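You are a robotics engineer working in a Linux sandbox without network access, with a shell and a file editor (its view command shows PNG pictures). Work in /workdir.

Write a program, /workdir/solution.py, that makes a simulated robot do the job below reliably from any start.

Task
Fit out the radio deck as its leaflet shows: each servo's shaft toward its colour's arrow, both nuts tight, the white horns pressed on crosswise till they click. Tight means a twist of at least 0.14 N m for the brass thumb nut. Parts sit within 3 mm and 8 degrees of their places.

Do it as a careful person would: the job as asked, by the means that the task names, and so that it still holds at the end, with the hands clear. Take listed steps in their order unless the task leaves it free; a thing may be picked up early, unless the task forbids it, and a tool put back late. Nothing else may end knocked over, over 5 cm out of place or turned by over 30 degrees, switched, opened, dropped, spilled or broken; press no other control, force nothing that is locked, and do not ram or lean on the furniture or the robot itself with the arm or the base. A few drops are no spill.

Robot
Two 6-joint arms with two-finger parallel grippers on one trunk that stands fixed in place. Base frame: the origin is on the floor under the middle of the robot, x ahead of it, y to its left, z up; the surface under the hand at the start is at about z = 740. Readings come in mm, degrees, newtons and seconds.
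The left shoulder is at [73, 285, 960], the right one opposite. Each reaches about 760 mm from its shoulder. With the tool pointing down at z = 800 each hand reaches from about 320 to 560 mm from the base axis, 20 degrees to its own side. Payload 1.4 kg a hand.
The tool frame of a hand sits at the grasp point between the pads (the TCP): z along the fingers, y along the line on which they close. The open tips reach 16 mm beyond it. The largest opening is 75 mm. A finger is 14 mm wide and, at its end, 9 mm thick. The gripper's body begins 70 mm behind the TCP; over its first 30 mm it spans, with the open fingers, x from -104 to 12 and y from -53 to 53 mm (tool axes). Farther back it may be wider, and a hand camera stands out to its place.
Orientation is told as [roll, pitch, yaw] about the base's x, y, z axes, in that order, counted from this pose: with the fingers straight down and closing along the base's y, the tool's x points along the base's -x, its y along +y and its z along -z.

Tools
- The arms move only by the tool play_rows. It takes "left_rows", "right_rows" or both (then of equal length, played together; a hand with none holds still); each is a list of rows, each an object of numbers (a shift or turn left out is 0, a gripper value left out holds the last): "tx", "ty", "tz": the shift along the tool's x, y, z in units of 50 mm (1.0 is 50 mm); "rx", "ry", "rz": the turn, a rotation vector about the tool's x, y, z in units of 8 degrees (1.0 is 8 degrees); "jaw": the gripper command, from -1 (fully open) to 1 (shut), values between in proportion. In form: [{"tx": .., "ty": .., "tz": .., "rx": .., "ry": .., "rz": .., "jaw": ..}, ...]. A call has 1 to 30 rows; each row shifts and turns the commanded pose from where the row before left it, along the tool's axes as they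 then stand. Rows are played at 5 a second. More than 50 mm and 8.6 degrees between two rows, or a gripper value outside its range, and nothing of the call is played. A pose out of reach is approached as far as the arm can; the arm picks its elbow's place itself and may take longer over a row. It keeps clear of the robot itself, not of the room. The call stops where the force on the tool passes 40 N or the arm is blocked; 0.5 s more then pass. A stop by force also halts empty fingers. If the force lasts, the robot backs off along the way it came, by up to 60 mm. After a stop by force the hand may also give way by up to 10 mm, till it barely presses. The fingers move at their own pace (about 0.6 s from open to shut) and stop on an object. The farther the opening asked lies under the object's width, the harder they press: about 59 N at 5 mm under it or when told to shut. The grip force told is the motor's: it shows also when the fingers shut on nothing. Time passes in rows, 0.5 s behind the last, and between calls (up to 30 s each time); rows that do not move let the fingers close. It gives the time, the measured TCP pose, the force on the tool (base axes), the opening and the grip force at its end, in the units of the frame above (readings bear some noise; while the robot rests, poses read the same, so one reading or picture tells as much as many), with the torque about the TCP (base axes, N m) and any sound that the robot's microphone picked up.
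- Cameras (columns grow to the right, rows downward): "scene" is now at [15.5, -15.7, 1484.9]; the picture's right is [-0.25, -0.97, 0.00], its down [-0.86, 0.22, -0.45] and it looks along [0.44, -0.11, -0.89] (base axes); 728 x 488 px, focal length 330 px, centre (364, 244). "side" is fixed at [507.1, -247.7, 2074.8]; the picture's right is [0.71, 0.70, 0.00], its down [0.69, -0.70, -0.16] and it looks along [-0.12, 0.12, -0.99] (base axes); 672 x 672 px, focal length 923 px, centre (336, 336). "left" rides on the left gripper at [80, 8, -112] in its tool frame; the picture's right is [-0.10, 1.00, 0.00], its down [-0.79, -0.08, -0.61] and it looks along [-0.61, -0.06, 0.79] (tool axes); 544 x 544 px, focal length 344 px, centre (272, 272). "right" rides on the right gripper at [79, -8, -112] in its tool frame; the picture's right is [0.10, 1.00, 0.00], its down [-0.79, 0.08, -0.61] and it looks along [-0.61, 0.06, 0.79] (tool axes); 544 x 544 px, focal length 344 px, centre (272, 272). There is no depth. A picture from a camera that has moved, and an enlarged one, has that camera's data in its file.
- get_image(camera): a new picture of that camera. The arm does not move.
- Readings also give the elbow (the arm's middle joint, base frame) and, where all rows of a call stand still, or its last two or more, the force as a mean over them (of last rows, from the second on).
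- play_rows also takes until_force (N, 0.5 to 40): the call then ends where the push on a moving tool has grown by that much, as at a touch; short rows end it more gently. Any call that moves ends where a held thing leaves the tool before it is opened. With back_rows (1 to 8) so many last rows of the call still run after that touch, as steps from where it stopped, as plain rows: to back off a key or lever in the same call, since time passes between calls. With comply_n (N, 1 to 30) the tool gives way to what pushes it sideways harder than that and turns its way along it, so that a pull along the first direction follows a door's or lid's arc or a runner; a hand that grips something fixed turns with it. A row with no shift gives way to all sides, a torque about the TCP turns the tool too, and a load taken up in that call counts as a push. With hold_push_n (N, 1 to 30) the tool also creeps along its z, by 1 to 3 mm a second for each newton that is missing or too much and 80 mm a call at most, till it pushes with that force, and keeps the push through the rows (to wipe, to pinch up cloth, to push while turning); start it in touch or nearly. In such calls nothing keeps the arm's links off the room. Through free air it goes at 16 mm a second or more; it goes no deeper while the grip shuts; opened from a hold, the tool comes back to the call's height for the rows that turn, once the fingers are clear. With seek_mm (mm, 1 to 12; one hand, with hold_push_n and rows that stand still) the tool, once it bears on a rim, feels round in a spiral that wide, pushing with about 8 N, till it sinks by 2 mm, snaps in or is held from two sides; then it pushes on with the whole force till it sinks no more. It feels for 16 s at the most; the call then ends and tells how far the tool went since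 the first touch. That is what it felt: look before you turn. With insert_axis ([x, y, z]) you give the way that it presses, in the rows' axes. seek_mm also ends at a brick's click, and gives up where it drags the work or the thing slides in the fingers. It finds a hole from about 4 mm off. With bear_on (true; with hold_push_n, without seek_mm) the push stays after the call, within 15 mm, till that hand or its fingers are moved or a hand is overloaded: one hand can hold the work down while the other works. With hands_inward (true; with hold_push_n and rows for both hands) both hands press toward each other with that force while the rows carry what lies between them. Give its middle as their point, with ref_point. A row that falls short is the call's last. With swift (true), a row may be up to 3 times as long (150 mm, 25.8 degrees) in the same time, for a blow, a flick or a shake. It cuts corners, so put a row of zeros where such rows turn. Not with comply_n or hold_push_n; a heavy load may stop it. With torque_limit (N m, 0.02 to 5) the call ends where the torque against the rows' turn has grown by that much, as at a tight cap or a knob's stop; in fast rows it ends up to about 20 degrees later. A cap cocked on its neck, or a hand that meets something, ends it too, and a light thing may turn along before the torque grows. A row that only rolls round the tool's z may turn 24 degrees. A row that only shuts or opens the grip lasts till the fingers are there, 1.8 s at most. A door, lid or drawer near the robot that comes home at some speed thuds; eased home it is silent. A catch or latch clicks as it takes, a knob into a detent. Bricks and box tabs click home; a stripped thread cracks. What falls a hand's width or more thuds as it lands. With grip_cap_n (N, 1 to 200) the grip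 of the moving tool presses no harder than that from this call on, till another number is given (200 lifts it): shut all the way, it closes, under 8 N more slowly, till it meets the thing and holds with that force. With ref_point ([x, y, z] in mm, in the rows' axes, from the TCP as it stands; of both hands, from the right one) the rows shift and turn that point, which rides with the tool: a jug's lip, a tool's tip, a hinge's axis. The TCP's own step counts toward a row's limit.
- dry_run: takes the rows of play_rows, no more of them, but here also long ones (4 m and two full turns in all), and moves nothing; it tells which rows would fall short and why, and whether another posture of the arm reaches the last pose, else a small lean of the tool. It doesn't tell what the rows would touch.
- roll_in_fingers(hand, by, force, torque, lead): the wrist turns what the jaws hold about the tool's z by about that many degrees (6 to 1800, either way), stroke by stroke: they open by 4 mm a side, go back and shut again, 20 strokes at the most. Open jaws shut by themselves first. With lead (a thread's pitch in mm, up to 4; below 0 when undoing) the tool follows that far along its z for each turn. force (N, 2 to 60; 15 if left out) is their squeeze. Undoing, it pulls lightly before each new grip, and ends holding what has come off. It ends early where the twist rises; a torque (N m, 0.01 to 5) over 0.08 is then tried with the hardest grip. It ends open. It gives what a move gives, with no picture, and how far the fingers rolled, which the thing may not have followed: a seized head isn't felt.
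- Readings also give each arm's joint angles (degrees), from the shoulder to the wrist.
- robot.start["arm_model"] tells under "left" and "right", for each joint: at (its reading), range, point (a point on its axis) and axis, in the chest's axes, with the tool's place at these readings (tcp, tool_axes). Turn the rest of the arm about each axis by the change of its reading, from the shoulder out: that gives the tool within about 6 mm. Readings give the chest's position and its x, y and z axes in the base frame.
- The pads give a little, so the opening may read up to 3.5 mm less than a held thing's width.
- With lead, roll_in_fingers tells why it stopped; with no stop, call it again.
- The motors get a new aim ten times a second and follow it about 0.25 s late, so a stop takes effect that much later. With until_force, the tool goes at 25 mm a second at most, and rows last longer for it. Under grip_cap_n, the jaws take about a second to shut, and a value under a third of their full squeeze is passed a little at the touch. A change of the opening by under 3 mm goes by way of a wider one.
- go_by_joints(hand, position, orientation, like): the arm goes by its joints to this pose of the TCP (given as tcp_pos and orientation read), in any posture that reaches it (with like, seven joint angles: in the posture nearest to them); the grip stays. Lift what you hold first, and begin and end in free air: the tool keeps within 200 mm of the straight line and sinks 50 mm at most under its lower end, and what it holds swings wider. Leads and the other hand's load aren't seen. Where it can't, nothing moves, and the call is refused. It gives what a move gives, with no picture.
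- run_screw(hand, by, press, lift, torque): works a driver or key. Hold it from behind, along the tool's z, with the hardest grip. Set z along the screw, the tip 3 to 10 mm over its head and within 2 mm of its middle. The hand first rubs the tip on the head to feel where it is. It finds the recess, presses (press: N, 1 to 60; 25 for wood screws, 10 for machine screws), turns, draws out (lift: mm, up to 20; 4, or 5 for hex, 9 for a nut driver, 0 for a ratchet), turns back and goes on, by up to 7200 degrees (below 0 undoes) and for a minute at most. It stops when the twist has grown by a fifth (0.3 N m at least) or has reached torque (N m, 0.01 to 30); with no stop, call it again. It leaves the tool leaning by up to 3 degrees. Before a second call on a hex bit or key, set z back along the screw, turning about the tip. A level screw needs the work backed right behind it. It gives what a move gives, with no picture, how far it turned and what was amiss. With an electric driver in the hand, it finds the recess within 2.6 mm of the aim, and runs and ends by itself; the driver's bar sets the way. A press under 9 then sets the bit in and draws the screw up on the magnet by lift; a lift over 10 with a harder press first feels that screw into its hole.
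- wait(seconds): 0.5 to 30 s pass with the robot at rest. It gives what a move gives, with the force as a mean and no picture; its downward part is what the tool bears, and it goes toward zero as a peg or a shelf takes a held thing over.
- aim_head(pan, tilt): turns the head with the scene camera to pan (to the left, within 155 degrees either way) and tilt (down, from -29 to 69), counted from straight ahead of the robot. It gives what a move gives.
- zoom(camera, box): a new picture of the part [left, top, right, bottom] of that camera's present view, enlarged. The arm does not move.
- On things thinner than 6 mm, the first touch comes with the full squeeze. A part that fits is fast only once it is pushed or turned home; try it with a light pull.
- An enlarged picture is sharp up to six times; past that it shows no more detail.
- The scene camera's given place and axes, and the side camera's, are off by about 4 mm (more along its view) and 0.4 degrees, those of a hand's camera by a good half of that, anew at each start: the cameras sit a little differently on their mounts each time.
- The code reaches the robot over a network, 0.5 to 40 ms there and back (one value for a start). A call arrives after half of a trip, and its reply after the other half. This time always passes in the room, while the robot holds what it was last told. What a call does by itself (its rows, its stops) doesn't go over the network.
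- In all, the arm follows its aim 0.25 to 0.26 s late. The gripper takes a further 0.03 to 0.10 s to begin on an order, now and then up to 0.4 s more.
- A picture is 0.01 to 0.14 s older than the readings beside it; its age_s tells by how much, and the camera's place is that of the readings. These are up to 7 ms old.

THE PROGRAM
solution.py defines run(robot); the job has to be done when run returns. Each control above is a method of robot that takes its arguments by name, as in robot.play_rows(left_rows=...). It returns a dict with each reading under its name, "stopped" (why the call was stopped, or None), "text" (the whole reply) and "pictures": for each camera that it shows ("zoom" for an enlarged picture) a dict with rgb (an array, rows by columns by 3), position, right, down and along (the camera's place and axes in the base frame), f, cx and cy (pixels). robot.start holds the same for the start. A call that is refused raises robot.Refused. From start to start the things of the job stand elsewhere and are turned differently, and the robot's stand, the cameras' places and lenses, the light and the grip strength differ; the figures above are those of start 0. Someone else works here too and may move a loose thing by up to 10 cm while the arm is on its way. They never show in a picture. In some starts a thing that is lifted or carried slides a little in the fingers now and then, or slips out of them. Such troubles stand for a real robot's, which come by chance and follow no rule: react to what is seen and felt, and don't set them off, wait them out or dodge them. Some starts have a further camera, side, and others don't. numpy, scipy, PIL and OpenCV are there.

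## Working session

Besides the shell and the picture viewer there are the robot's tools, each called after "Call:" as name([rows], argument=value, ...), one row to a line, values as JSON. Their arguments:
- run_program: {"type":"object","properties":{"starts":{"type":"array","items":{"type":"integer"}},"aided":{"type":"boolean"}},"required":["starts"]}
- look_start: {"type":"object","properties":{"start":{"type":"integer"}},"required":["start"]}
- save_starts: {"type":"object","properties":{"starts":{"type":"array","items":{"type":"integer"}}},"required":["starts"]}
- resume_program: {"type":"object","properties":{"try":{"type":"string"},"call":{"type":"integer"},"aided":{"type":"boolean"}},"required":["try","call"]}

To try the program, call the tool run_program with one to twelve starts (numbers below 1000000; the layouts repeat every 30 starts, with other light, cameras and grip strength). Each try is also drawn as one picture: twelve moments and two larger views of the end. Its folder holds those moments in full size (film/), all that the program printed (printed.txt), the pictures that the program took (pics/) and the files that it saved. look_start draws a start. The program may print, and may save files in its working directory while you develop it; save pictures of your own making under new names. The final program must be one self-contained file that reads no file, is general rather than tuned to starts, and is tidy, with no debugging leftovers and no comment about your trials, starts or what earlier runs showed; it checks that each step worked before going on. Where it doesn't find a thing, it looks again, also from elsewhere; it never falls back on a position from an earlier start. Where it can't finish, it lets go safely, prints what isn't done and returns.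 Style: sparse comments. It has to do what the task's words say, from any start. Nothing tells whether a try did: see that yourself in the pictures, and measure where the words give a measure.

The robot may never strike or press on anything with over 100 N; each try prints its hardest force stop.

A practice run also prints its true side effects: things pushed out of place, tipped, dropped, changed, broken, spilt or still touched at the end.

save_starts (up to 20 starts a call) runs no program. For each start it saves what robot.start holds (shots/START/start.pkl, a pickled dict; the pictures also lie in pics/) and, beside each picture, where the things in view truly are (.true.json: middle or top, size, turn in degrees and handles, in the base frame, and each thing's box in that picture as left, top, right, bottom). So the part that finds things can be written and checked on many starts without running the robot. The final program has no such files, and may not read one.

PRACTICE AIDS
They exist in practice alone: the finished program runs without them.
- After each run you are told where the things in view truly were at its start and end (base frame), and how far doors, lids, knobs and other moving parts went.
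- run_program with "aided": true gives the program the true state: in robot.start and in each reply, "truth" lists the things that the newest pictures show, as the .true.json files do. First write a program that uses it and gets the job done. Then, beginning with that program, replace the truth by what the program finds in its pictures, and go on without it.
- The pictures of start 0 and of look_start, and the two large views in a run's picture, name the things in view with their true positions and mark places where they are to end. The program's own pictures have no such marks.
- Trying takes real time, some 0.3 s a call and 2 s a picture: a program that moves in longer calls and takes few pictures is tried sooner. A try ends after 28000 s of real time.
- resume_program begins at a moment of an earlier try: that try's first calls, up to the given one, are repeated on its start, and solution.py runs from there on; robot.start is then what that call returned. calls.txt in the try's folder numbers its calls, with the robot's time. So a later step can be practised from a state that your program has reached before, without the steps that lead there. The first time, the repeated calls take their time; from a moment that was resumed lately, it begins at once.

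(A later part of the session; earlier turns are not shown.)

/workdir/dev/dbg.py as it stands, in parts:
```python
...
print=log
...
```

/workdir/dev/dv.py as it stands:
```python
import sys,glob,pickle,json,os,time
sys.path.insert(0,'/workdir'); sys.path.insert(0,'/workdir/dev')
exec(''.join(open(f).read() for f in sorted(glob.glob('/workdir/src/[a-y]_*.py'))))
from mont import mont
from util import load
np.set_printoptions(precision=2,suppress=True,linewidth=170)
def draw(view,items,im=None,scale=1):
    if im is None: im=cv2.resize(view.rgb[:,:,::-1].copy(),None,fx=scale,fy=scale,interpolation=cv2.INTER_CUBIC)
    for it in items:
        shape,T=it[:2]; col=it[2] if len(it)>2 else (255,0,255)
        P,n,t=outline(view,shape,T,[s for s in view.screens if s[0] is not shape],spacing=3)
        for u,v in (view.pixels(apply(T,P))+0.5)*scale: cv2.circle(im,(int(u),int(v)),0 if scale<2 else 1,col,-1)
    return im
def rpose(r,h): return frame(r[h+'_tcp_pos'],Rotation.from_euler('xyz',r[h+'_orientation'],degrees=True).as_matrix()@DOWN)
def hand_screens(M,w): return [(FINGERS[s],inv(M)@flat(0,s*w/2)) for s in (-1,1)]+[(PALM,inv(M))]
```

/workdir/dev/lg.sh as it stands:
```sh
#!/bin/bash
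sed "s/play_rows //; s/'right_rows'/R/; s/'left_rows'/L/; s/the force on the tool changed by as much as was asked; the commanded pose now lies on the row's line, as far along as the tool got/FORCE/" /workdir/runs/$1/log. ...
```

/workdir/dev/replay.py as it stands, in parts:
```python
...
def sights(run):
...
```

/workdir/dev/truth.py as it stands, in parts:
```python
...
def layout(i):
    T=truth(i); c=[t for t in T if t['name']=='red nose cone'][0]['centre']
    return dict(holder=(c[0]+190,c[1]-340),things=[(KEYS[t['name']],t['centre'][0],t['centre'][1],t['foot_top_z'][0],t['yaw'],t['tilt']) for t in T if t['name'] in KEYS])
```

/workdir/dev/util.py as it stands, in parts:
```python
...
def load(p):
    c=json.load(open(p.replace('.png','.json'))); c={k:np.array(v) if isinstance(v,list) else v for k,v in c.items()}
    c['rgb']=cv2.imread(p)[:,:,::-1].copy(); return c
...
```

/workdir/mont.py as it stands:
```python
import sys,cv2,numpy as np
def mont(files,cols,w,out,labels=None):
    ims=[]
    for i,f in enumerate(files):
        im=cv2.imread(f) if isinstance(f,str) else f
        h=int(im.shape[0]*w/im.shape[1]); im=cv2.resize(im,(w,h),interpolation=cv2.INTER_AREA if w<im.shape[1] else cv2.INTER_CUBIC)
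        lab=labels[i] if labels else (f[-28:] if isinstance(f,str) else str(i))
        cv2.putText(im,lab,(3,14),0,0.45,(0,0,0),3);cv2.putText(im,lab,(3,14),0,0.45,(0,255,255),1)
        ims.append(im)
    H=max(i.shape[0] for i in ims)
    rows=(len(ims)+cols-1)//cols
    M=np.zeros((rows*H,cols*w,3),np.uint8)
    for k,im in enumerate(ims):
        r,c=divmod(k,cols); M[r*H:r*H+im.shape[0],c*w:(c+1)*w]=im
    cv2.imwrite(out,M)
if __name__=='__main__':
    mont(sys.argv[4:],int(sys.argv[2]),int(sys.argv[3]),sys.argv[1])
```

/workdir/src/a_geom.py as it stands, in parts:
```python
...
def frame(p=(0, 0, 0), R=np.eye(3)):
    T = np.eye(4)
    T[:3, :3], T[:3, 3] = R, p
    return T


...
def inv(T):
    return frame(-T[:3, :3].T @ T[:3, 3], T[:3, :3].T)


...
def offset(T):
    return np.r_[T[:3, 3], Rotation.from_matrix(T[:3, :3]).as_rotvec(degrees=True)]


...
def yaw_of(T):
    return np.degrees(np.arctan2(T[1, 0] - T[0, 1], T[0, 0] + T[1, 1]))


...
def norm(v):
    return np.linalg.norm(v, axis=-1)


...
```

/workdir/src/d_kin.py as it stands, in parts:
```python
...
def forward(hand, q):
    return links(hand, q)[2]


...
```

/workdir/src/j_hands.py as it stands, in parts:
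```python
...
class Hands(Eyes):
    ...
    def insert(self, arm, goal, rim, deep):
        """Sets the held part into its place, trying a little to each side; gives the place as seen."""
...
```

View /workdir/runs/022_start1/film.png

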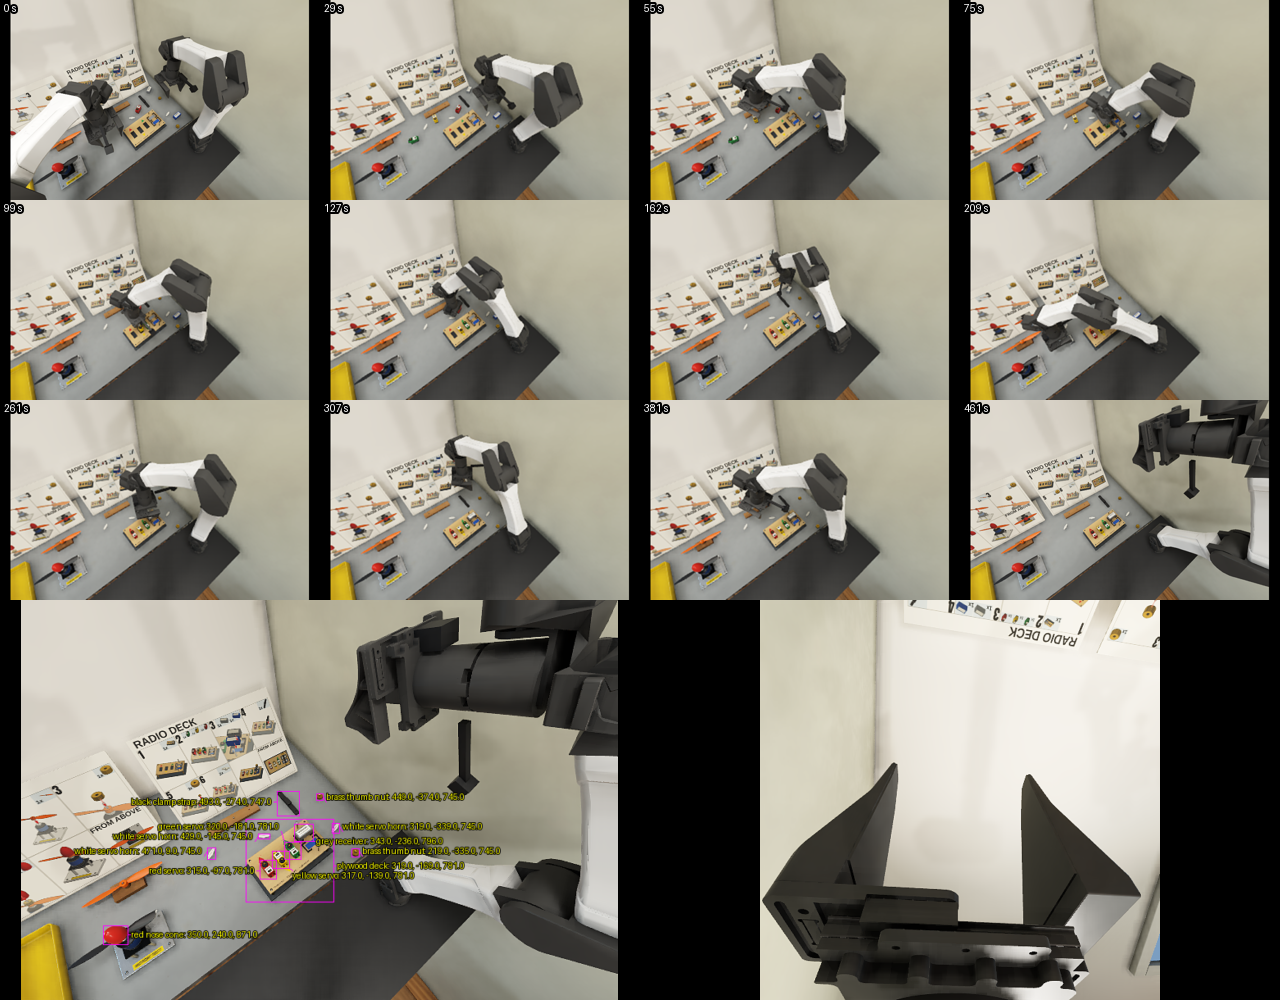

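```bash
cd /workdir; grep -l "left the tool" runs/*/log.txt; grep -h -B3 "left the tool" runs/*/log.txt | cut -c1-250; grep -c "thud" runs/02*/log.txt | grep -v ":0"; for r in runs/02[12]*; do echo $r $(grep -c "  held" $r/log.txt); done
```

```text
runs/018_start39/log.txt
runs/021_start2/log.txt
runs/022_start0/log.txt
runs/022_start1/log.txt
runs/022_start14/log.txt
runs/022_start22/log.txt
runs/022_start4/log.txt
241   sight nut 0.98 [-2.1 -0.2 -1.7  0.7 -0.2  0.2]
241 nut 0.9789915966386554 [-2.1 -0.2 -0.7  0.7 -0.2  0.2] rel [  1.2   1.8   1.3  -0.   -0.5 114.9]
242     play_rows {'right_rows': 1, 'grip_cap_n': 20} [246.2, -100.8, 833.2] [0.0, -1.3, 166.8] F [0.8, 1.1, 0.7] T [0.0, 0.06, 0.02] w 20.6 16.2
243     play_rows {'right_rows': 30, 'torque_limit': 0.2} [245.3, -119.3, 836.3] [2.2, 4.3, 95.0] F [0.5, 0.0, -1.1] T [-0.06, -0.02, 0.03] w 0.1 0.1 stopped in row 11 (right hand): the held thing left the tool; the commanded pose is now the measured
--
995   sight nut 0.95 [ 0.1 -0.2  0.  -0.2  0.1  0.3]
995   fitted nut by the receiver 0.9508196721311475 [ 0.1 -0.2 -0.8 -0.2  0.1  0.3]
999     play_rows {'right_rows': 1, 'grip_cap_n': 40.0} [374.3, -234.5, 831.9] [-1.4, -1.7, 130.4] F [-0.8, 0.2, 0.5] T [0.01, -0.08, 0.01] w 20.5 34.4
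1000     play_rows {'right_rows': 30, 'torque_limit': 0.2} [375.4, -253.2, 833.8] [0.9, -2.2, -73.1] F [-2.9, -0.5, -0.5] T [-0.11, 0.0, -0.03] w 0.0 43.9 stopped in row 30 (right hand): the held thing left the tool; the commanded pose is now the mea
--
501   sight nut 0.93 [-0.  -0.3  0.2  0.2  0.  -0.1]
501   fitted nut by the battery 0.9333333333333333 [-0.  -0.3  0.1  0.2  0.  -0.1]
505     play_rows {'right_rows': 1, 'grip_cap_n': 40} [347.1, 24.3, 835.5] [-1.5, -0.7, 163.0] F [-3.0, -5.6, -0.5] T [0.28, -0.13, 0.09] w 20.6 35.5
506     play_rows {'right_rows': 30, 'torque_limit': 0.12} [340.9, 8.4, 837.0] [1.4, 2.7, 80.4] F [1.4, 1.6, -0.5] T [-0.01, 0.03, 0.01] w 0.0 45.3 stopped in row 14 (right hand): the held thing left the tool; the commanded pose is now the measured o
506   stroke True False 0.01 [] stopped in row 14 (right hand): the held thing left the tool; the commanded pose is now the measured one
--
205     play_rows {'right_rows': 1, 'grip_cap_n': 200} [270.9, -370.6, 768.1] [0.7, 4.7, 9.1] F [-0.3, 0.7, 1.4] T [0.02, -0.01, 0.0] w 47.1 52.7
207   sight battery 1.00 [ 0.1 -1.   0.5 -0.5 -0.3  0.1]
207   held 47.1 [ 0.1 -1.   0.5 -0.5 -0.3  0.1]
208     play_rows {'right_rows': 10} [305.4, -240.9, 857.6] [-1.4, 4.5, 7.0] F [0.2, -0.5, -1.0] T [0.0, -0.04, 0.06] w 0.1 40.6 stopped in row 10 (right hand): the held thing left the tool; the commanded pose is now the measured one
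--
468   sight nut 0.99 [-0.2 -0.5 -0.4  0.7 -0.5 -0.1]
468   fitted nut by the battery 0.9905660377358491 [-0.2 -0.5  0.2  0.7 -0.5 -0.1]
472     play_rows {'right_rows': 1, 'grip_cap_n': 40} [384.8, 38.5, 833.3] [-0.8, -10.6, 154.5] F [-2.7, -3.3, -0.3] T [0.06, -0.07, 0.04] w 20.6 35.5
473     play_rows {'right_rows': 30, 'torque_limit': 0.12} [390.1, 56.7, 838.7] [0.0, -14.7, 66.5] F [-3.8, -3.0, -1.2] T [0.12, -0.15, 0.02] w 0.1 7.2 stopped in row 15 (right hand): the held thing left the tool; the commanded pose is now the measur
473   stroke True False 0.02 [] stopped in row 15 (right hand): the held thing left the tool; the commanded pose is now the measured one
--
520   sight nut 0.98 [-0.   0.2 -0.3  0.1 -0.4 -0. ]
520   fitted nut by the receiver 0.9774436090225563 [-0.   0.2 -0.4  0.1 -0.4 -0. ]
524     play_rows {'right_rows': 1, 'grip_cap_n': 40} [288.2, 27.4, 836.6] [-1.3, -0.8, 169.0] F [1.5, 4.6, 0.3] T [-0.12, 0.02, -0.05] w 20.5 36.8
525     play_rows {'right_rows': 30, 'torque_limit': 0.12} [291.4, 47.3, 840.7] [0.6, -5.0, 70.0] F [1.3, 1.8, -0.1] T [0.05, 0.03, -0.04] w 0.0 0.2 stopped in row 16 (right hand): the held thing left the tool; the commanded pose is now the measured 
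525   stroke True False -0.04 [] stopped in row 16 (right hand): the held thing left the tool; the commanded pose is now the measured one
--
526   sight nut 0.98 [-0.5 -0.4 -0.3  1.7  0.2  0.4]
526   fitted nut by the battery 0.9818181818181818 [-0.5 -0.4  0.3  1.7  0.2  0.4]
529     play_rows {'right_rows': 1, 'grip_cap_n': 40} [422.6, -14.7, 836.0] [0.2, -10.7, 146.4] F [0.2, -0.4, -0.5] T [-0.08, 0.02, -0.04] w 20.0 33.4
530     play_rows {'right_rows': 30, 'torque_limit': 0.12} [430.0, 2.9, 838.3] [0.5, -14.4, 54.1] F [-3.3, -2.3, -0.5] T [0.04, -0.07, 0.01] w 0.0 43.4 stopped in row 14 (right hand): the held thing left the tool; the commanded pose is now the measur
530   stroke True False 0.01 [] stopped in row 14 (right hand): the held thing left the tool; the commanded pose is now the measured one
--
595   sight nut 0.96 [ 0.1  0.3  0.5  0.5 -0.3  0. ]
595   fitted nut by the receiver 0.9621212121212122 [ 0.   0.3 -0.6  0.5 -0.3  0. ]
598     play_rows {'right_rows': 1, 'grip_cap_n': 40} [325.7, -22.8, 835.5] [-0.4, -0.8, 153.6] F [-0.8, -1.1, 0.2] T [0.07, -0.08, -0.03] w 20.7 33.3
599     play_rows {'right_rows': 30, 'torque_limit': 0.12} [342.8, -9.7, 837.4] [1.4, -3.6, 23.9] F [0.1, -0.1, -0.1] T [0.0, -0.07, -0.05] w 0.0 43.1 stopped in row 20 (right hand): the held thing left the tool; the commanded pose is now the measure
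599   stroke True False -0.05 [] stopped in row 20 (right hand): the held thing left the tool; the commanded pose is now the measured one
--
638   sight nut 0.97 [0.1 0.3 0.  0.6 0.  0. ]
638   fitted nut by the receiver 0.968503937007874 [ 0.   0.3 -0.7  0.6  0.   0. ]
641     play_rows {'right_rows': 1, 'grip_cap_n': 40} [328.3, -107.8, 831.7] [0.2, -1.7, 152.1] F [0.0, 0.9, 0.1] T [-0.06, 0.02, -0.03] w 20.8 32.8
642     play_rows {'right_rows': 30, 'torque_limit': 0.12} [345.2, -105.7, 834.2] [0.9, -2.9, 16.4] F [-1.6, -1.0, 0.2] T [-0.02, -0.06, -0.02] w 0.3 0.0 stopped in row 21 (right hand): the held thing left the tool; the commanded pose is now the meas
642   stroke True False -0.02 [] stopped in row 21 (right hand): the held thing left the tool; the commanded pose is now the measured one
--
844   sight horn 0.82 [-0.  -0.4  2.   1.5  0.3  0.4]
844   sight horn 0.46 [  0.  -10.2  -8.3  30.6   0.7   0.9]
844   held 34.5 [-0.  -0.4  2.   1.5  0.3  0.4]
845     play_rows {'right_rows': 17} [410.6, -172.6, 900.7] [0.2, -24.6, -4.0] F [-1.8, 1.0, -0.9] T [0.02, -0.02, -0.03] w 0.0 42.6 heard: thud stopped in row 15 (right hand): the held thing left the tool; the commanded pose is now the measured one
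runs/022_start1/log.txt:1
runs/022_start4/log.txt:1
runs/021_start1 0
runs/021_start16 5
runs/021_start2 15
runs/021_start7 14
runs/022_start0 12
runs/022_start1 6
runs/022_start10 11
runs/022_start14 11
runs/022_start16 9
runs/022_start18 12
runs/022_start22 13
runs/022_start3 5
runs/022_start4 11
runs/022_start5 18
```

```bash
cd /workdir; cat runs/022_start4/printed.txt; dev/lg.sh 022_start4 400 | grep -vE "sight|enter|press|grip_cap_n.: 40|stroke " | awk '/plan horn/{f=1} f'| cut -c1-300 | head -70
```

```text
t 1927  was stopped on its way|946 TROUBLE there is less room at the horn than it seemed|1040 horn is not where it was|1123 TROUBLE there is less room at the horn than it seemed|1123 Stopped: there is less room at the horn than it seemed|1126 Not done: horn on the green servo, horn on the yellow servo, horn on the red servo
665 == plan horn 1.7682053490758418 ('right', 36, 15, 50)
667 TROUBLE the horn is not where it was
751 == plan horn 1.7682053490758418 ('right', 36, 15, 50)
753 TROUBLE the horn is not where it was
833 == plan horn 4.381633396636378 ('right', 36, 25, 50)
841   at [-0.3 -0.1  0.6 -0.1 -0.  -0. ]
842     {R: 1, 'grip_cap_n': 200} [600.4, -288.7, 756.1] [0.3, -24.3, -21.0] F [0.6, 0.6, 1.9] T [-0.04, -0.01, -0.04] w 34.5 55.2
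844   held 34.5 [-0.  -0.4  2.   1.5  0.3  0.4]
845     {R: 17} [410.6, -172.6, 900.7] [0.2, -24.6, -4.0] F [-1.8, 1.0, -0.9] T [0.02, -0.02, -0.03] w 0.0 42.6 heard: thud stopped in row 15 (right hand): the held thing left the tool; the commanded pose is now the measured one
845 TROUBLE the right arm was stopped on its way
934 == plan horn 9.89212242916632 ('right', 12.2, 30, 26.2)
934 == by relay 5.694444444444445
934 == relay horn left 36 10 0 [423.1   5.3 740.    0.    0.   60. ]
946 TROUBLE there is less room at the horn than it seemed
1037 == plan horn inf []
1037 == by relay 5.4944444444444445
1037 == relay horn left 36 10 0 [423.1   5.3 740.    0.    0.   60. ]
1040 TROUBLE the horn is not where it was
1120 == plan horn inf []
1120 == by relay 5.496866000733772
1120 == relay horn left 36 10 0 [423.1   5.3 740.    0.    0.   60. ]
1123 TROUBLE there is less room at the horn than it seemed
1123 Stopped: there is less room at the horn than it seemed
1126 Not done: horn on the green servo, horn on the yellow servo, horn on the red servo
```

```bash
cd /workdir; dev/lg.sh 022_start4 200 | awk '$1>=665 && $1<=760' | grep -E "sight|plan|TROU" | awk '{ if ($2=="sight") { if ($4>0.6 || $5>0.6) print } else print }' | head -40; python mont.py /tmp/m.png 3 1500 runs/022_start4/dbg/667.jpg runs/022_start4/dbg/753.jpg runs/022_start4/dbg/946.jpg  runs/022_start4/dbg/1040.jpg runs/022_start4/dbg/1123.jpg runs/022_start4/film/11*
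```

```text
665 == plan horn 1.7682053490758418 ('right', 36, 15, 50)
667   sight horn 0.00 [14.6 -4.2  0.   0.   0.   5.3]
667 TROUBLE the horn is not where it was
674   sight horn 0.31 [ -2.1   5.2   0.1   0.1  -0.2 -80. ]
674   sight horn 0.27 [ -2.3   4.1   0.6   0.2   0.2 -81. ]
674   sight horn 0.30 [ -2.4  11.3   0.6   0.2   0.2 -82. ]
675   sight horn 0.28 [-0.6 -1.9 -2.8 -0.8  0.6 86.6]
675   sight horn 0.26 [-0.3  5.5 -1.6 -0.3  0.2 89.4]
675   sight horn 0.19 [-1.2  4.3 -0.1  0.1 -0.2 83.9]
676   sight horn 0.26 [ -3.6  -8.2   0.    0.   -0.1 -80.8]
676   sight horn 0.24 [ -3.7  -9.6   1.    0.4   0.4 -82.1]
676   sight horn 0.28 [ -4.1  -9.    0.7   0.1   0.1 -82. ]
677   sight horn 0.23 [ -2.1   1.7   1.1   0.1   0.  -82.3]
677   sight horn 0.18 [-1.4 11.5  0.3  0.1 -0.1 91.3]
677   sight horn 0.29 [ -2.4  11.7   0.5   0.    0.2 -82.5]
680   sight horn 0.25 [-4.2  5.1  0.3 -0.1 -0.  76.2]
680   sight horn 0.25 [-3.7  8.8 -0.1  0.1  0.  78. ]
680   sight horn 0.30 [-5.2  0.2  1.  -0.  -0.2 76.8]
681   sight horn 0.22 [  1.4   9.8   0.1  -0.   -0.  -80.1]
682   sight horn 0.20 [-4.2 -9.3 -0.2  0.1  0.1 78.4]
682   sight horn 0.24 [ -4.5 -11.9  -0.1   0.1   0.   78.1]
682   sight horn 0.25 [ -4.7 -10.3  -0.2   0.2   0.1  79.1]
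682   sight horn 0.25 [ -5.7  -1.4   0.7   0.1  -0.1 -80.4]
685   sight horn 0.31 [ 8.7 -8.5  0.4  0.1 -0.4 76.9]
685   sight horn 0.33 [  9.9   5.5  -1.1  -0.5  -0.4 -81.2]
685   sight horn 0.33 [ 6.3 -9.3  0.3  0.1 -0.2 79.3]
686   sight horn 0.21 [  2.4 -10.1   0.4  -0.   -0.1   4.5]
686   sight horn 0.23 [-1.4 -9.4 -0.3  0.  -0.1  3.5]
686   sight horn 0.23 [ 11.2   4.7   0.8   0.    0.2 -88.4]
687   sight horn 0.27 [ 11.6  -4.9  -0.8  -0.3  -0.3 -82. ]
687   sight horn 0.26 [  9.7  -9.2   0.2   0.1  -0.3 -79.4]
687   sight horn 0.32 [  8.2  -7.8   0.1  -0.    0.2 -85. ]
688   sight horn 0.22 [10.8 11.  -0.3  0.2  0.  87.7]
688   sight horn 0.25 [12.3  5.5  0.3 -0.1  0.  72.1]
688   sight horn 0.25 [ 12.7  10.4  -1.3  -0.6  -0.1 -84.2]
691   sight horn 0.18 [ -6.3 -12.8   0.    0.   -0.   79.7]
691   sight horn 0.20 [ -6.3 -10.3  -0.1   0.   -0.  -80.3]
696   sight horn 0.04 [-12.1  -0.   -0.1  -0.    0.   49.4]
697   sight horn 0.34 [ 0.1  2.2  0.9  0.4 -0.5 76.7]
697   sight horn 0.33 [  1.3   3.6  -0.7  -0.3  -0.5 -92.3]
```

View /tmp/m.png

```text
read_image /tmp/m.png failed: ret.returncode=1, ret.stderr=b'convert: the picture is 4500x3000 pixels; each side may be at most 4096\n'
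```

```bash
cd /workdir; python mont.py /tmp/m.png 3 450 runs/022_start4/dbg/667.jpg runs/022_start4/dbg/753.jpg runs/022_start4/dbg/946.jpg  runs/022_start4/dbg/1040.jpg runs/022_start4/dbg/1123.jpg runs/022_start4/film/11*; python - <<'E'
import sys; sys.path.insert(0,'dev')
from truth import layout
print(layout(4))
E
dev/lg.sh 022_start4 200 | grep -E "==|TROU" | cut -c1-120
```

```text
{'holder': (590.0, -100.0), 'things': [('deck', 375.0, -179.0, 740.0, 88.0, 0), ('red', 583.0, 38.0, 740.0, 18.0, 0), ('yellow', 377.0, 30.0, 740.0, -171.0, 0), ('green', 507.0, -187.0, 740.0, 31.0, 0), ('battery', 440.0, -368.0, 740.0, 25.0, 0), ('receiver', 566.0, -410.0, 740.0, 23.0, 0), ('strap', 555.0, -264.0, 740.0, -68.0, 0), ('horn', 498.0, 67.0, 740.0, -154.0, 0), ('horn', 556.0, -268.0, 754.0, 125.0, 0), ('horn', 578.0, -343.0, 740.0, -113.0, 0), ('nut', 515.0, -353.0, 740.0, -136.0, 0), ('nut', 350.0, -346.0, 740.0, 71.0, 0)]}
83 == plan green servo 0.18106401603530908 ('right', 20, 0, 34)
108 == plan yellow servo 2.0441191083042547 ('right', 40, 0, 54)
142 == plan red servo 8.964857594037802 ('right', 40, 40, 54)
142 == by relay 8.322313989314384
172 == plan receiver inf []
172 == by relay 9.373773373405523
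172 == relay receiver right 24 0 -25 [401.   13.2 740.    0.    0.    0. ]
199 == plan receiver 0.7533800561658555 ('right', 48, 0, 62)
232 == plan battery 8.726652540333077 ('right', 48, -15, 62)
232 == by relay 0.6
232 == relay battery right 24 0 0 [401.   13.2 740.    0.    0.    0. ]
253 == plan battery 0.7317463443431533 ('right', 48, 0, 62)
282 == plan strap 5.079316579810179 ('right', 28, 0, 42)
282 == by relay 2.1944444444444446
282 == relay strap right 16 10 0 [372.7  44.9 740.    0.    0.   60. ]
295 TROUBLE the fingers did not close on the strap
297 == plan strap 2.7321876884251535 ('right', 28, 0, 42)
334 == plan nut 0.05007161729415675 ('right', 21.4, 0, 35.4)
362 == strokes right 32 0.0
435 == plan nut 0.009258132285195774 ('right', 21.4, 0, 35.4)
477 == strokes right 32 0.0
582 == strokes right 32 0.0
654 == strokes right 32 0.0
665 == plan horn 1.7682053490758418 ('right', 36, 15, 50)
667 TROUBLE the horn is not where it was
751 == plan horn 1.7682053490758418 ('right', 36, 15, 50)
753 TROUBLE the horn is not where it was
833 == plan horn 4.381633396636378 ('right', 36, 25, 50)
845 TROUBLE the right arm was stopped on its way
934 == plan horn 9.89212242916632 ('right', 12.2, 30, 26.2)
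934 == by relay 5.694444444444445
934 == relay horn left 36 10 0 [423.1   5.3 740.    0.    0.   60. ]
946 TROUBLE there is less room at the horn than it seemed
1037 == plan horn inf []
1037 == by relay 5.4944444444444445
1037 == relay horn left 36 10 0 [423.1   5.3 740.    0.    0.   60. ]
1040 TROUBLE the horn is not where it was
1120 == plan horn inf []
1120 == by relay 5.496866000733772
1120 == relay horn left 36 10 0 [423.1   5.3 740.    0.    0.   60. ]
1123 TROUBLE there is less room at the horn than it seemed
```

View /tmp/m.png

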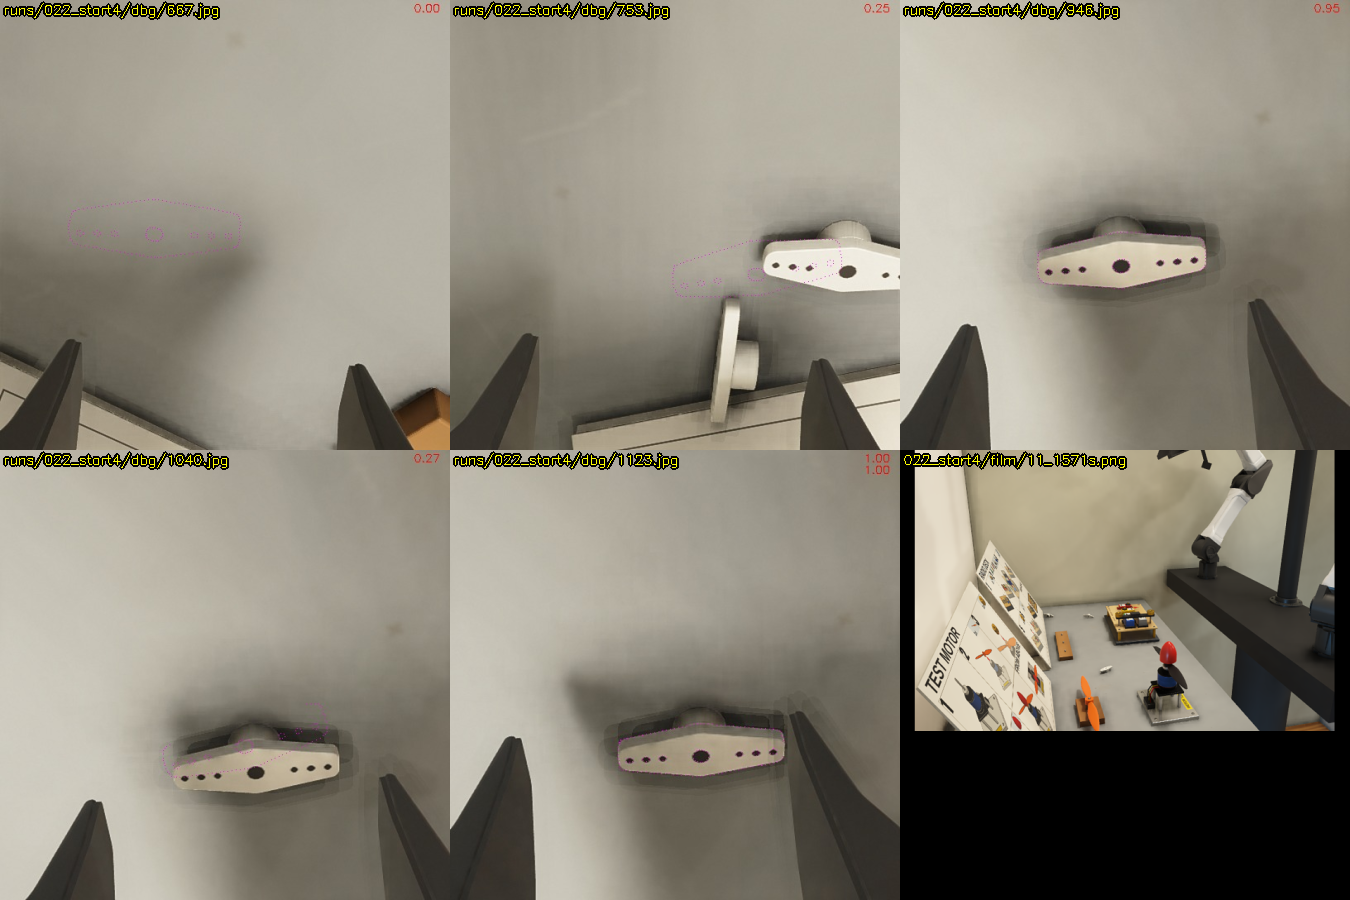

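```bash
cd /workdir; for s in 0 1 3 4 5 10 14 16 18 22; do echo "## $s: " $(awk '/== (plan|relay)/{f=1;next} f&&/sight/{print $0; f=0}' runs/022_start$s/log.txt | grep -v deck | sed -E 's/^[0-9]+ +sight ([a-z]+)[a-z ]* ([0-9.]+) \[ *([-0-9.]+) +([-0-9.]+) +([-0-9.]+).*/\1 \2 \3 \4 \5/' | awk '{printf "%s:%.0f/%.0f%s ", substr($1,1,3), sqrt($3*$3+$4*$4), $5, ($2<0.6?"!":"")}'); done; cat dev/replay.py dev/t21.py dev/e10.py
```

```text
## 0:  gre:2/-1 red:1/-1 red:3/-1 rec:2/0 bat:2/1 str:1/-3 nut:4/-3 nut:3/-4 hor:1/-0 hor:1/-5 hor:1/-4 hor:1/-5
## 1:  gre:3/4 yel:3/2 red:0/0 rec:13/1 rec:10/-3 rec:10/6 rec:16/1 rec:21/3! rec:7/2 bat:1/-1
## 3:  gre:0/1 yel:1/0 red:0/-0 rec:1/-1 rec:1/-1 bat:2/-0!
## 4:  gre:0/-1 yel:1/2 red:3/-4 rec:8/-2 rec:0/0 bat:4/-1 bat:2/-0 str:3/-1 str:6/-2 nut:2/0 nut:3/-2 hor:15/0! hor:17/-2! hor:1/-5 hor:12/4! hor:15/5
## 5:  gre:3/3 gre:2/3 gre:1/4 yel:3/3 red:5/4 red:1/4 rec:2/-2 bat:2/-1 str:1/2 nut:2/-2 nut:1/-2 nut:1/-1 nut:1/0 nut:1/0 nut:2/0 nut:0/-1 hor:2/1 hor:0/-0 hor:3/2 hor:3/-0 hor:2/-0 hor:2/-1 hor:3/1
## 10:  gre:3/-0 red:1/-0 rec:5/-2 bat:1/0 str:3/-1 nut:2/-1 nut:3/-2 hor:1/-1 hor:2/-2 hor:2/-1
## 14:  gre:3/-1 red:3/-3 rec:1/2 bat:4/-1 str:3/-0 nut:4/-1 nut:5/-4 hor:2/-3 hor:2/-3 hor:2/-2
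## 16:  gre:2/-3 yel:2/1 red:2/-2 rec:1/-0 rec:3/-3 bat:2/1 bat:3/-2 str:4/-1 nut:3/-0 nut:4/-5 nut:4/-9 nut:19/-20 nut:6/-6 nut:20/0! nut:9/-8
## 18:  gre:1/2 yel:2/-0 red:2/1 rec:1/-0 rec:1/1 bat:2/-0 str:1/1 nut:2/-0 nut:2/-1 hor:1/-1 hor:1/-2 hor:1/-2
## 22:  gre:2/-2 yel:2/-0 yel:6/2 yel:1/3 red:2/-1 red:1/-2 rec:1/-0 bat:3/0 str:3/-2 nut:2/0 nut:2/-3 hor:1/-4 hor:1/-3 hor:2/-0
from dv import *
SHAPES={'deck':DECK,'holder':HOLDER,'palm':PALM,'f-1':FINGERS[-1],'f1':FINGERS[1],**{k.name:k.shape for k in KINDS}}
def sights(run):
    f=open(f'/workdir/runs/{run}/sights.pkl','rb')
    while True:
        try: call,pose,fl,c,scr,name,guess,sigma,reach,scr2,a,k,T,found=pickle.load(f)
        except EOFError: return
        rgb=cv2.imread(f'/workdir/runs/{run}/dbg/r{call:03d}.png')[:,:,::-1]
        v=View(dict(rgb=rgb,f=fl,cx=c[0]+.5,cy=c[1]+.5,right=pose[:3,0],down=pose[:3,1],along=pose[:3,2],position=pose[:3,3]),pose,[(SHAPES[n],P) for n,P in scr])
        yield dict(call=call,view=v,name=name,shape=SHAPES.get(name),guess=guess,sigma=sigma,reach=reach,screens=[(SHAPES[n],P) for n,P in scr2],a=a,k=k,T=T,found=found)
from dv import *
from truth import layout
for d in sorted(glob.glob(f'/workdir/runs/{sys.argv[1]}_start*'),key=lambda d:int(d.split('start')[1])):
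    i=int(d.split('start')[1]); L=layout(i)
    try: D,R,parts,t,calls=pickle.load(open(d+'/found.pkl','rb'))
    except: print(i,'crash'); continue
    if D is None: print(i,'no deck'); continue
    s='%d t%d c%d room %s'%(i,t,calls,(R[:2,3]-L['holder']-D[:2,3]+[t for t in L['things'] if t[0]=='deck'][0][1:3]).round().astype(int)); used=set(); off=D[:2,3]-[t for t in L['things'] if t[0]=='deck'][0][1:3]; s+=' off %s'%off.round().astype(int)
    for n,x,y,z,yaw,tilt in L['things']:
        x,y=np.array([x,y])+off; c=[(norm(P[:2,3]-(x,y)),k,P) for k,(m,P) in enumerate(parts) if n in m] if n!='deck' else [(norm(D[:2,3]-(x,y)),-1,D)]
        if not c or min(c)[0]>15: s+=' MISS %s%s'%(n,(x,y,z,tilt)); continue
        e,k,P=min(c); used.add(k); dy=wrap(yaw_of(P)-yaw,360 if n in ('red','green','yellow','deck') else 180) if n!='nut' else 0
        s+=' %.0f'%e+('/z%.0f'%(P[2,3]-z) if abs(P[2,3]-z)>1 else '')+('/%.0f°'%dy if abs(dy)>3 else '')
    print(s,*['FALSE %s %s'%(m,P[:3,3].round()) for k,(m,P) in enumerate(parts) if k not in used])
def run(robot):
    B=Hands(Spy(robot)); t=time.time()
    try:
        B.locate_deck(); log('deck',offset(B.deck)); B.learn(B.arms[0]); log('deck',offset(B.deck)); B.locate_holder(); B.survey()
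    except Trouble as e: say('TROUBLE',e)
    pickle.dump((B.deck,B.room,[(p.kind.name,p.pose) for p in B.parts],time.time()-t,CALLS[0]),open('found.pkl','wb'))
```

```bash
cd /workdir; dev/lg.sh 022_start16 220 | grep -E "==|TROU" | cut -c1-140 | tail -24; echo; dev/lg.sh 022_start22 220 | grep -E "TROU|fitted horn|snap" -B1 | cut -c1-140 | head -40
```

```text
138 == plan red servo 1.9105759300019938 ('right', 40, 0, 54)
165 == plan receiver inf []
165 == by relay 5.673729438751094
165 == relay receiver right 24 -30 0 [ 432.7 -129.5  740.     0.     0.   -60. ]
188 == plan receiver 0.5559726553164885 ('right', 48, 0, 62)
227 == plan battery inf []
227 == by relay 16.57570001876024
227 == relay battery right 48 10 -16 [ 432.7 -129.5  740.     0.     0.    30. ]
250 == plan battery 0.5634311688005313 ('right', 48, 0, 62)
277 == plan strap 0.05947017137391916 ('right', 16, 0, 30)
305 == plan nut 0.051359342325135525 ('right', 21.4, 0, 35.4)
332 == strokes right 32 0.0
402 == plan nut 2.5698622692821744 ('right', 21.4, -15, 35.4)
405 TROUBLE there is less room at the nut than it seemed
407 == plan nut 2.810001823365194 ('right', 21.4, -20, 35.4)
411 TROUBLE the nut has moved
413 == plan nut 2.202314852037883 ('right', 21.4, -15, 35.4)
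418 TROUBLE the nut is not where it was
423 == plan nut 2.803081524586559 ('right', 21.4, -20, 35.4)
425 TROUBLE there is less room at the nut than it seemed
427 == plan nut 2.8192216273236004 ('right', 21.4, 20, 35.4)
429 TROUBLE the nut is not where it was
434 == plan nut 1.1378188379132887 ('right', 21.4, -10, 35.4)
436 TROUBLE there is less room at the nut than it seemed

79   sight yellow servo 0.85 [ 3.5  7.8 -0.4 -0.3  1.  -0.5]
79 TROUBLE there is less room at the yellow servo than it seemed
--
129     press [-0.7  1.4  3.9  0.3  0.2  0.1] 12.317259841317309
129 TROUBLE the yellow servo sticks
--
169   sight red servo 0.97 [ 0.4  1.7 -1.2 -0.7  0.3 -0.4]
169 TROUBLE there is less room at the red servo than it seemed
--
581   sight deck 0.50 [ 3.5 -7.2 11.9 -2.5  4.1  2.8]
581 TROUBLE the deck is not where it was
--
647     press [ 0.3  1.3  1.6  0.1  0.1 -0.1] 5.13961624077001
648     {R: 1} [369.0, -69.5, 818.6] [1.2, -0.3, 1.3] F [-2.1, -0.1, 0.3] T [-0.02, 0.04, 0.02] w 34.5 56.2 heard: snap
--
652   sight horn 0.99 [-0.2 -0.7  0.5  0.7  0.2 -0.6]
652   fitted horn on the green servo 0.9931972789115646 [-0.2 -0.7  0.5  0.7  0.2 -0.6]
--
677     press [ 0.  -0.8  1.2 -0.4 -0.  -0. ] 4.73901052298595
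678     {R: 1} [395.3, -109.3, 818.5] [1.0, -1.6, 2.6] F [1.0, 0.4, 1.5] T [0.0, 0.08, 0.01] w 34.6 56.0 heard: snap
--
682   sight horn 0.99 [ 0.3 -0.5  0.5  0.4  0.3  0.6]
682   fitted horn on the yellow servo 0.9863945578231292 [ 0.3 -0.5  0.5  0.4  0.3  0.6]
--
707     enter [ 0.4 -1.1  6.6 -0.4 -0.  -0.2] [-4.7 -1.2 -8.2]
708     {R: 1} [375.0, -155.7, 816.8] [1.0, -2.7, 91.0] F [1.1, -0.1, 2.1] T [-0.02, 0.02, 0.01] w 11.0 56.2 heard: snap
--
719   sight horn 0.99 [-0.7  0.6  2.8 -0.3  1.5  0.6]
719   fitted horn on the red servo 0.9933774834437086 [-0.7  0.6  2.8 -0.3  1.5  0.6]
719 TROUBLE the horn on the red servo does not sit in its place
--
810   sight horn 0.29 [  2.7  -7.5   0.3  -0.5  -0.3 -84.9]
810 TROUBLE no horn was found
--
904   sight horn 0.29 [ -4.2   9.8   0.2  -0.1   0.1 -80.4]
904 TROUBLE no horn was found
--
996   sight horn 0.33 [  1.    8.    0.8  -0.9  -0.9 -89.6]
996 TROUBLE no horn was found
--
```

```bash
cd /workdir; python mont.py /tmp/m.png 4 340 runs/022_start16/dbg/{405,411,418,425,429,436}.jpg runs/022_start22/dbg/{719,581}.jpg runs/022_start5/dbg/{759,439}.jpg runs/022_start1/dbg/{153,161}.jpg; dev/lg.sh 022_start16 150 | awk '$1>=402' | grep -E "sight nut" | head -12
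```

```text
405   sight nut 0.98 [ 1.2  3.8 -5.4  0.2  0.4  6. ]
409   sight nut 0.98 [-1.9 -3.1 -9.3  0.3  0.5 -0.8]
411   sight nut 0.98 [ 3.7  1.  -4.9  0.6  0.1  6.8]
416   sight nut 0.96 [-18.1  -6.7 -20.1  -0.2   1.1   2.5]
418   sight nut 0.14 [ 3.7  5.5  0.7  0.2 -0.2 -6.2]
423   sight nut 0.99 [ 3.1  2.5 -3.4 -0.5  1.   0.1]
425   sight nut 0.99 [-0.9  5.5 -5.6 -0.3  0.5 -7.6]
429   sight nut 0.13 [16.9 11.5  0.5  0.  -0.   8.1]
434   sight nut 0.97 [ 7.5  6.  -4.3 -0.3  1.1 10.5]
436   sight nut 0.96 [ 6.6  5.8 -7.8  0.1  0.4 -7.5]
```

View /tmp/m.png

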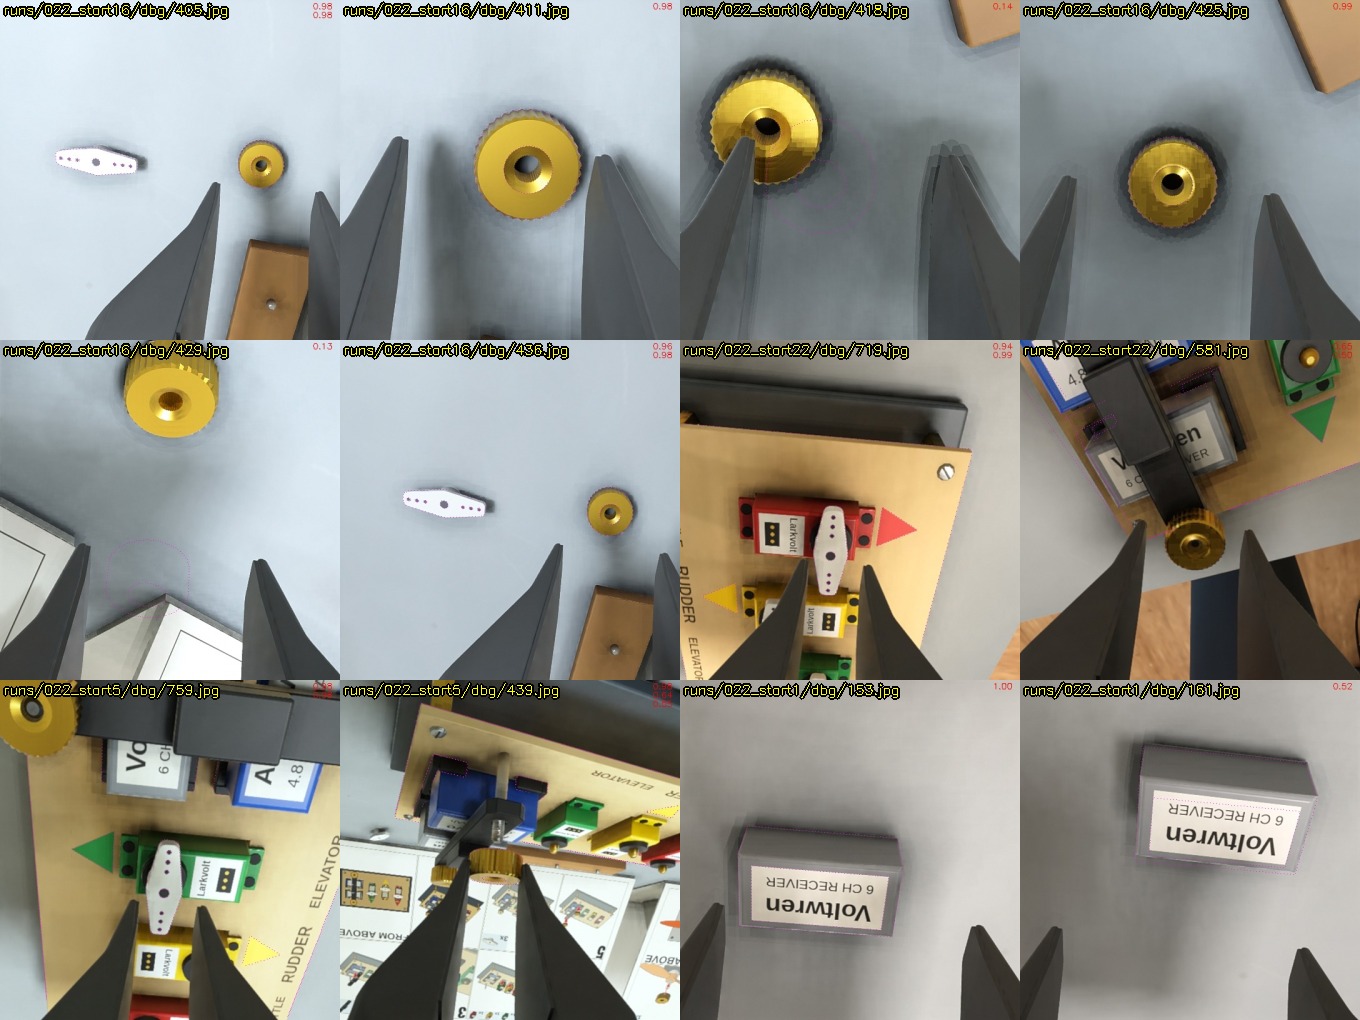

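```bash
cd /workdir; ls runs/022_start16/pics | head -5;  ls runs/022_start16/pics | wc -l; cat runs/022_start16/pics/$(ls runs/022_start16/pics | grep json | sed -n 30p); sed -n '400,420p' runs/022_start16/calls.txt | cut -c1-200; cat dev/dv.py | head -30
```

```text
000_left.json
000_left.png
000_right.json
000_right.png
000_scene.json
270
{"position": [337.1, -321.2, 1031.6], "right": [-0.043, 0.9984, -0.0366], "down": [0.6775, 0.0561, 0.7334], "along": [0.7343, 0.0068, -0.6788], "f": 619.5, "cx": 172.9, "cy": 396.3, "age_s": 0.041}400 570.2 s play_rows
401 570.2 s zoom
402 571.5 s play_rows
403 578.6 s play_rows
404 580.3 s play_rows
405 580.3 s zoom
406 581.5 s play_rows
407 583.4 s play_rows
408 585.5 s play_rows
409 585.6 s zoom
410 587.0 s play_rows
411 587.1 s zoom
412 588.1 s play_rows
413 590.4 s play_rows
414 597.6 s play_rows
415 600.3 s play_rows
416 600.3 s zoom
417 601.8 s play_rows
418 601.8 s zoom
419 602.8 s play_rows
420 605.1 s play_rows
import sys,glob,pickle,json,os,time
sys.path.insert(0,'/workdir'); sys.path.insert(0,'/workdir/dev')
exec(''.join(open(f).read() for f in sorted(glob.glob('/workdir/src/[a-y]_*.py'))))
from mont import mont
from util import load
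np.set_printoptions(precision=2,suppress=True,linewidth=170)
def draw(view,items,im=None,scale=1):
    if im is None: im=cv2.resize(view.rgb[:,:,::-1].copy(),None,fx=scale,fy=scale,interpolation=cv2.INTER_CUBIC)
    for it in items:
        shape,T=it[:2]; col=it[2] if len(it)>2 else (255,0,255)
        P,n,t=outline(view,shape,T,[s for s in view.screens if s[0] is not shape],spacing=3)
        for u,v in (view.pixels(apply(T,P))+0.5)*scale: cv2.circle(im,(int(u),int(v)),0 if scale<2 else 1,col,-1)
    return im
def rpose(r,h): return frame(r[h+'_tcp_pos'],Rotation.from_euler('xyz',r[h+'_orientation'],degrees=True).as_matrix()@DOWN)
def hand_screens(M,w): return [(FINGERS[s],inv(M)@flat(0,s*w/2)) for s in (-1,1)]+[(PALM,inv(M))]
```

```bash
cd /workdir; cat > dev/t22.py <<'E'
from dv import *
def looks(run):
    f=open(f'runs/{run}/looks.pkl','rb')
    while True:
        try: yield pickle.load(f)
        except EOFError: return
for run in sys.argv[1:]:
    js=sorted(glob.glob(f'runs/{run}/pics/*.json')); js=[j for j in js if not os.path.basename(j).startswith('000')]
    L=list(looks(run)); print(run,len(js),len(L), os.path.basename(js[5]))
    M={}; out=[]
    for j,(call,hand,q,mount,err) in zip(js,L):
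        d=json.load(open(j)); told=frame(d['position'],Rotation.from_matrix(np.c_[d['right'],d['down'],d['along']]).as_matrix())
        m=inv(forward(hand,q))@told; M.setdefault(hand,m); e=offset(inv(M[hand])@m)
        out.append((call,norm(e[:3]),norm(e[3:]),d['age_s']))
    out=np.array(out); print(' median',np.median(out[:,1:],0),'90%',np.percentile(out[:,1:],90,axis=0),'big',out[out[:,1]>1.5][:8].round(1).tolist())
    print(' errors',L[-1][4],[l[4] for l in L if l[1]=='right'][-1])
E
python dev/t22.py 022_start16 022_start1 022_start4 022_start10
```

```text
022_start16 131 131 013_right.json
 median [0.72 0.1  0.04] 90% [1.56 0.17 0.05] big [[64.0, 1.6, 0.2, 0.0], [65.0, 1.6, 0.2, 0.0], [72.0, 1.6, 0.2, 0.0], [73.0, 1.6, 0.2, 0.0], [74.0, 1.6, 0.2, 0.0], [75.0, 1.6, 0.2, 0.0], [335.0, 1.6, 0.1, 0.0], [347.0, 1.6, 0.1, 0.1]]
 errors [-0.   -1.65  1.18  2.58 -1.25 -0.13  1.65  0.23  0.81  0.24] [-0.   -1.65  1.18  2.58 -1.25 -0.13  1.65  0.23  0.81  0.24]
022_start1 154 154 013_right.json
 median [0.53 0.11 0.04] 90% [1.05 0.16 0.05] big [[39.0, 3.3, 0.5, 0.0], [153.0, 1.7, 0.2, 0.1], [157.0, 1.9, 0.3, 0.1], [166.0, 3.4, 0.8, 0.0]]
 errors [-0.   -1.09  0.59 -4.34 -1.12  3.48  0.72 -0.12  0.23 -0.23] [-0.   -1.09  0.59 -4.34 -1.12  3.48  0.72 -0.12  0.23 -0.23]
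022_start4 485 485 013_right.json
 median [181.6   34.56   0.04] 90% [334.75 131.7    0.05] big [[80.0, 306.3, 56.2, 0.0], [82.0, 245.4, 24.7, 0.0], [83.0, 231.1, 17.4, 0.0], [85.0, 235.9, 29.3, 0.0], [87.0, 181.6, 43.8, 0.0], [93.0, 296.3, 20.9, 0.0], [95.0, 156.0, 24.5, 0.0], [99.0, 103.9, 22.2, 0.0]]
 errors [-1.69 -1.3   2.02 -3.82 -1.73 -1.05  0.11  0.25 -0.81  0.02] [ 0.   -1.29  0.15 -0.83  1.54  2.04  1.13  0.19  0.4  -0.25]
022_start10 119 119 013_right.json
 median [0.52 0.12 0.03] 90% [1.22 0.19 0.05] big [[395.0, 1.5, 0.2, 0.0]]
 errors [ 0.   -0.8   0.8   2.19  0.77 -0.65  0.67  0.38  0.45  0.1 ] [ 0.   -0.8   0.8   2.19  0.77 -0.65  0.67  0.38  0.45  0.1 ]
```

```bash
cd /workdir; cat > /tmp/a.py <<'E'
import sys; sys.path.insert(0,'/workdir/dev')
from replay import *
from truth import layout
def looks(run):
    f=open(f'runs/{run}/looks.pkl','rb')
    while True:
        try: yield pickle.load(f)
        except EOFError: return
for run,name,lo,hi in (('022_start16','nut',400,440),('022_start1','receiver',125,177)):
    L={l[0]:l for l in looks(run)}
    print([t for t in layout(int(run.split('start')[1]))['things'] if t[0] in (name,'deck')])
    for s in sights(run):
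        if s['name']==name and lo<=s['call']<=hi and s['found']>.5: print(s['call'],L[s['call']][2].round(),s['T'][:3,3].round(1),'%.0f'%yaw_of(s['T']),'%.2f'%s['found'])
E
python /tmp/a.py; dev/lg.sh 022_start16 250 | awk '$1>=402' | grep -vE "sight|==|TROU"; dev/lg.sh 022_start1 150 | awk '$1<=16' | grep "sight deck"
```

```text
[('deck', 318.0, -162.0, 740.0, -83.0, 0), ('nut', 319.0, -322.0, 740.0, -49.0, 0), ('nut', 518.0, 27.0, 740.0, -28.0, 0)]
436 Stopped: there is less room at the nut than it seemed
439 Not done: nut by the receiver, nut by the battery, horn on the green servo, horn on the yellow servo, horn on the red servo
1   sight deck 0.93 [-1.3 -2.8 -2.  -4.6  0.3 -0.5]
5   sight deck 0.96 [ 2.8 14.4  5.1 -0.3 -0.2 -0.3]
7   sight deck 0.98 [-1.4 -2.   1.4 -0.6  0.3  0.5]
9   sight deck 0.95 [-0.8 -1.8 -0.3 -0.9  0.6 -0.2]
11   sight deck 1.00 [-0.4 -1.5  0.2 -0.5  0.1  0.3]
13   sight deck 0.97 [-0.6 -0.4  0.2 -0.5  0.4  0.2]Traceback (most recent call last):
  File "/tmp/a.py", line 12, in <module>
    for s in sights(run):
             ~~~~~~^^^^^
  File "/workdir/dev/replay.py", line 10, in sights
    yield dict(call=call,view=v,name=name,shape=SHAPES.get(name),guess=guess,sigma=sigma,reach=reach,screens=[(SHAPES[n],P) for n,P in scr2],a=a,k=k,T=T,found=found)
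                                                                                                               ~~~~~~^^^
KeyError: '?'
```

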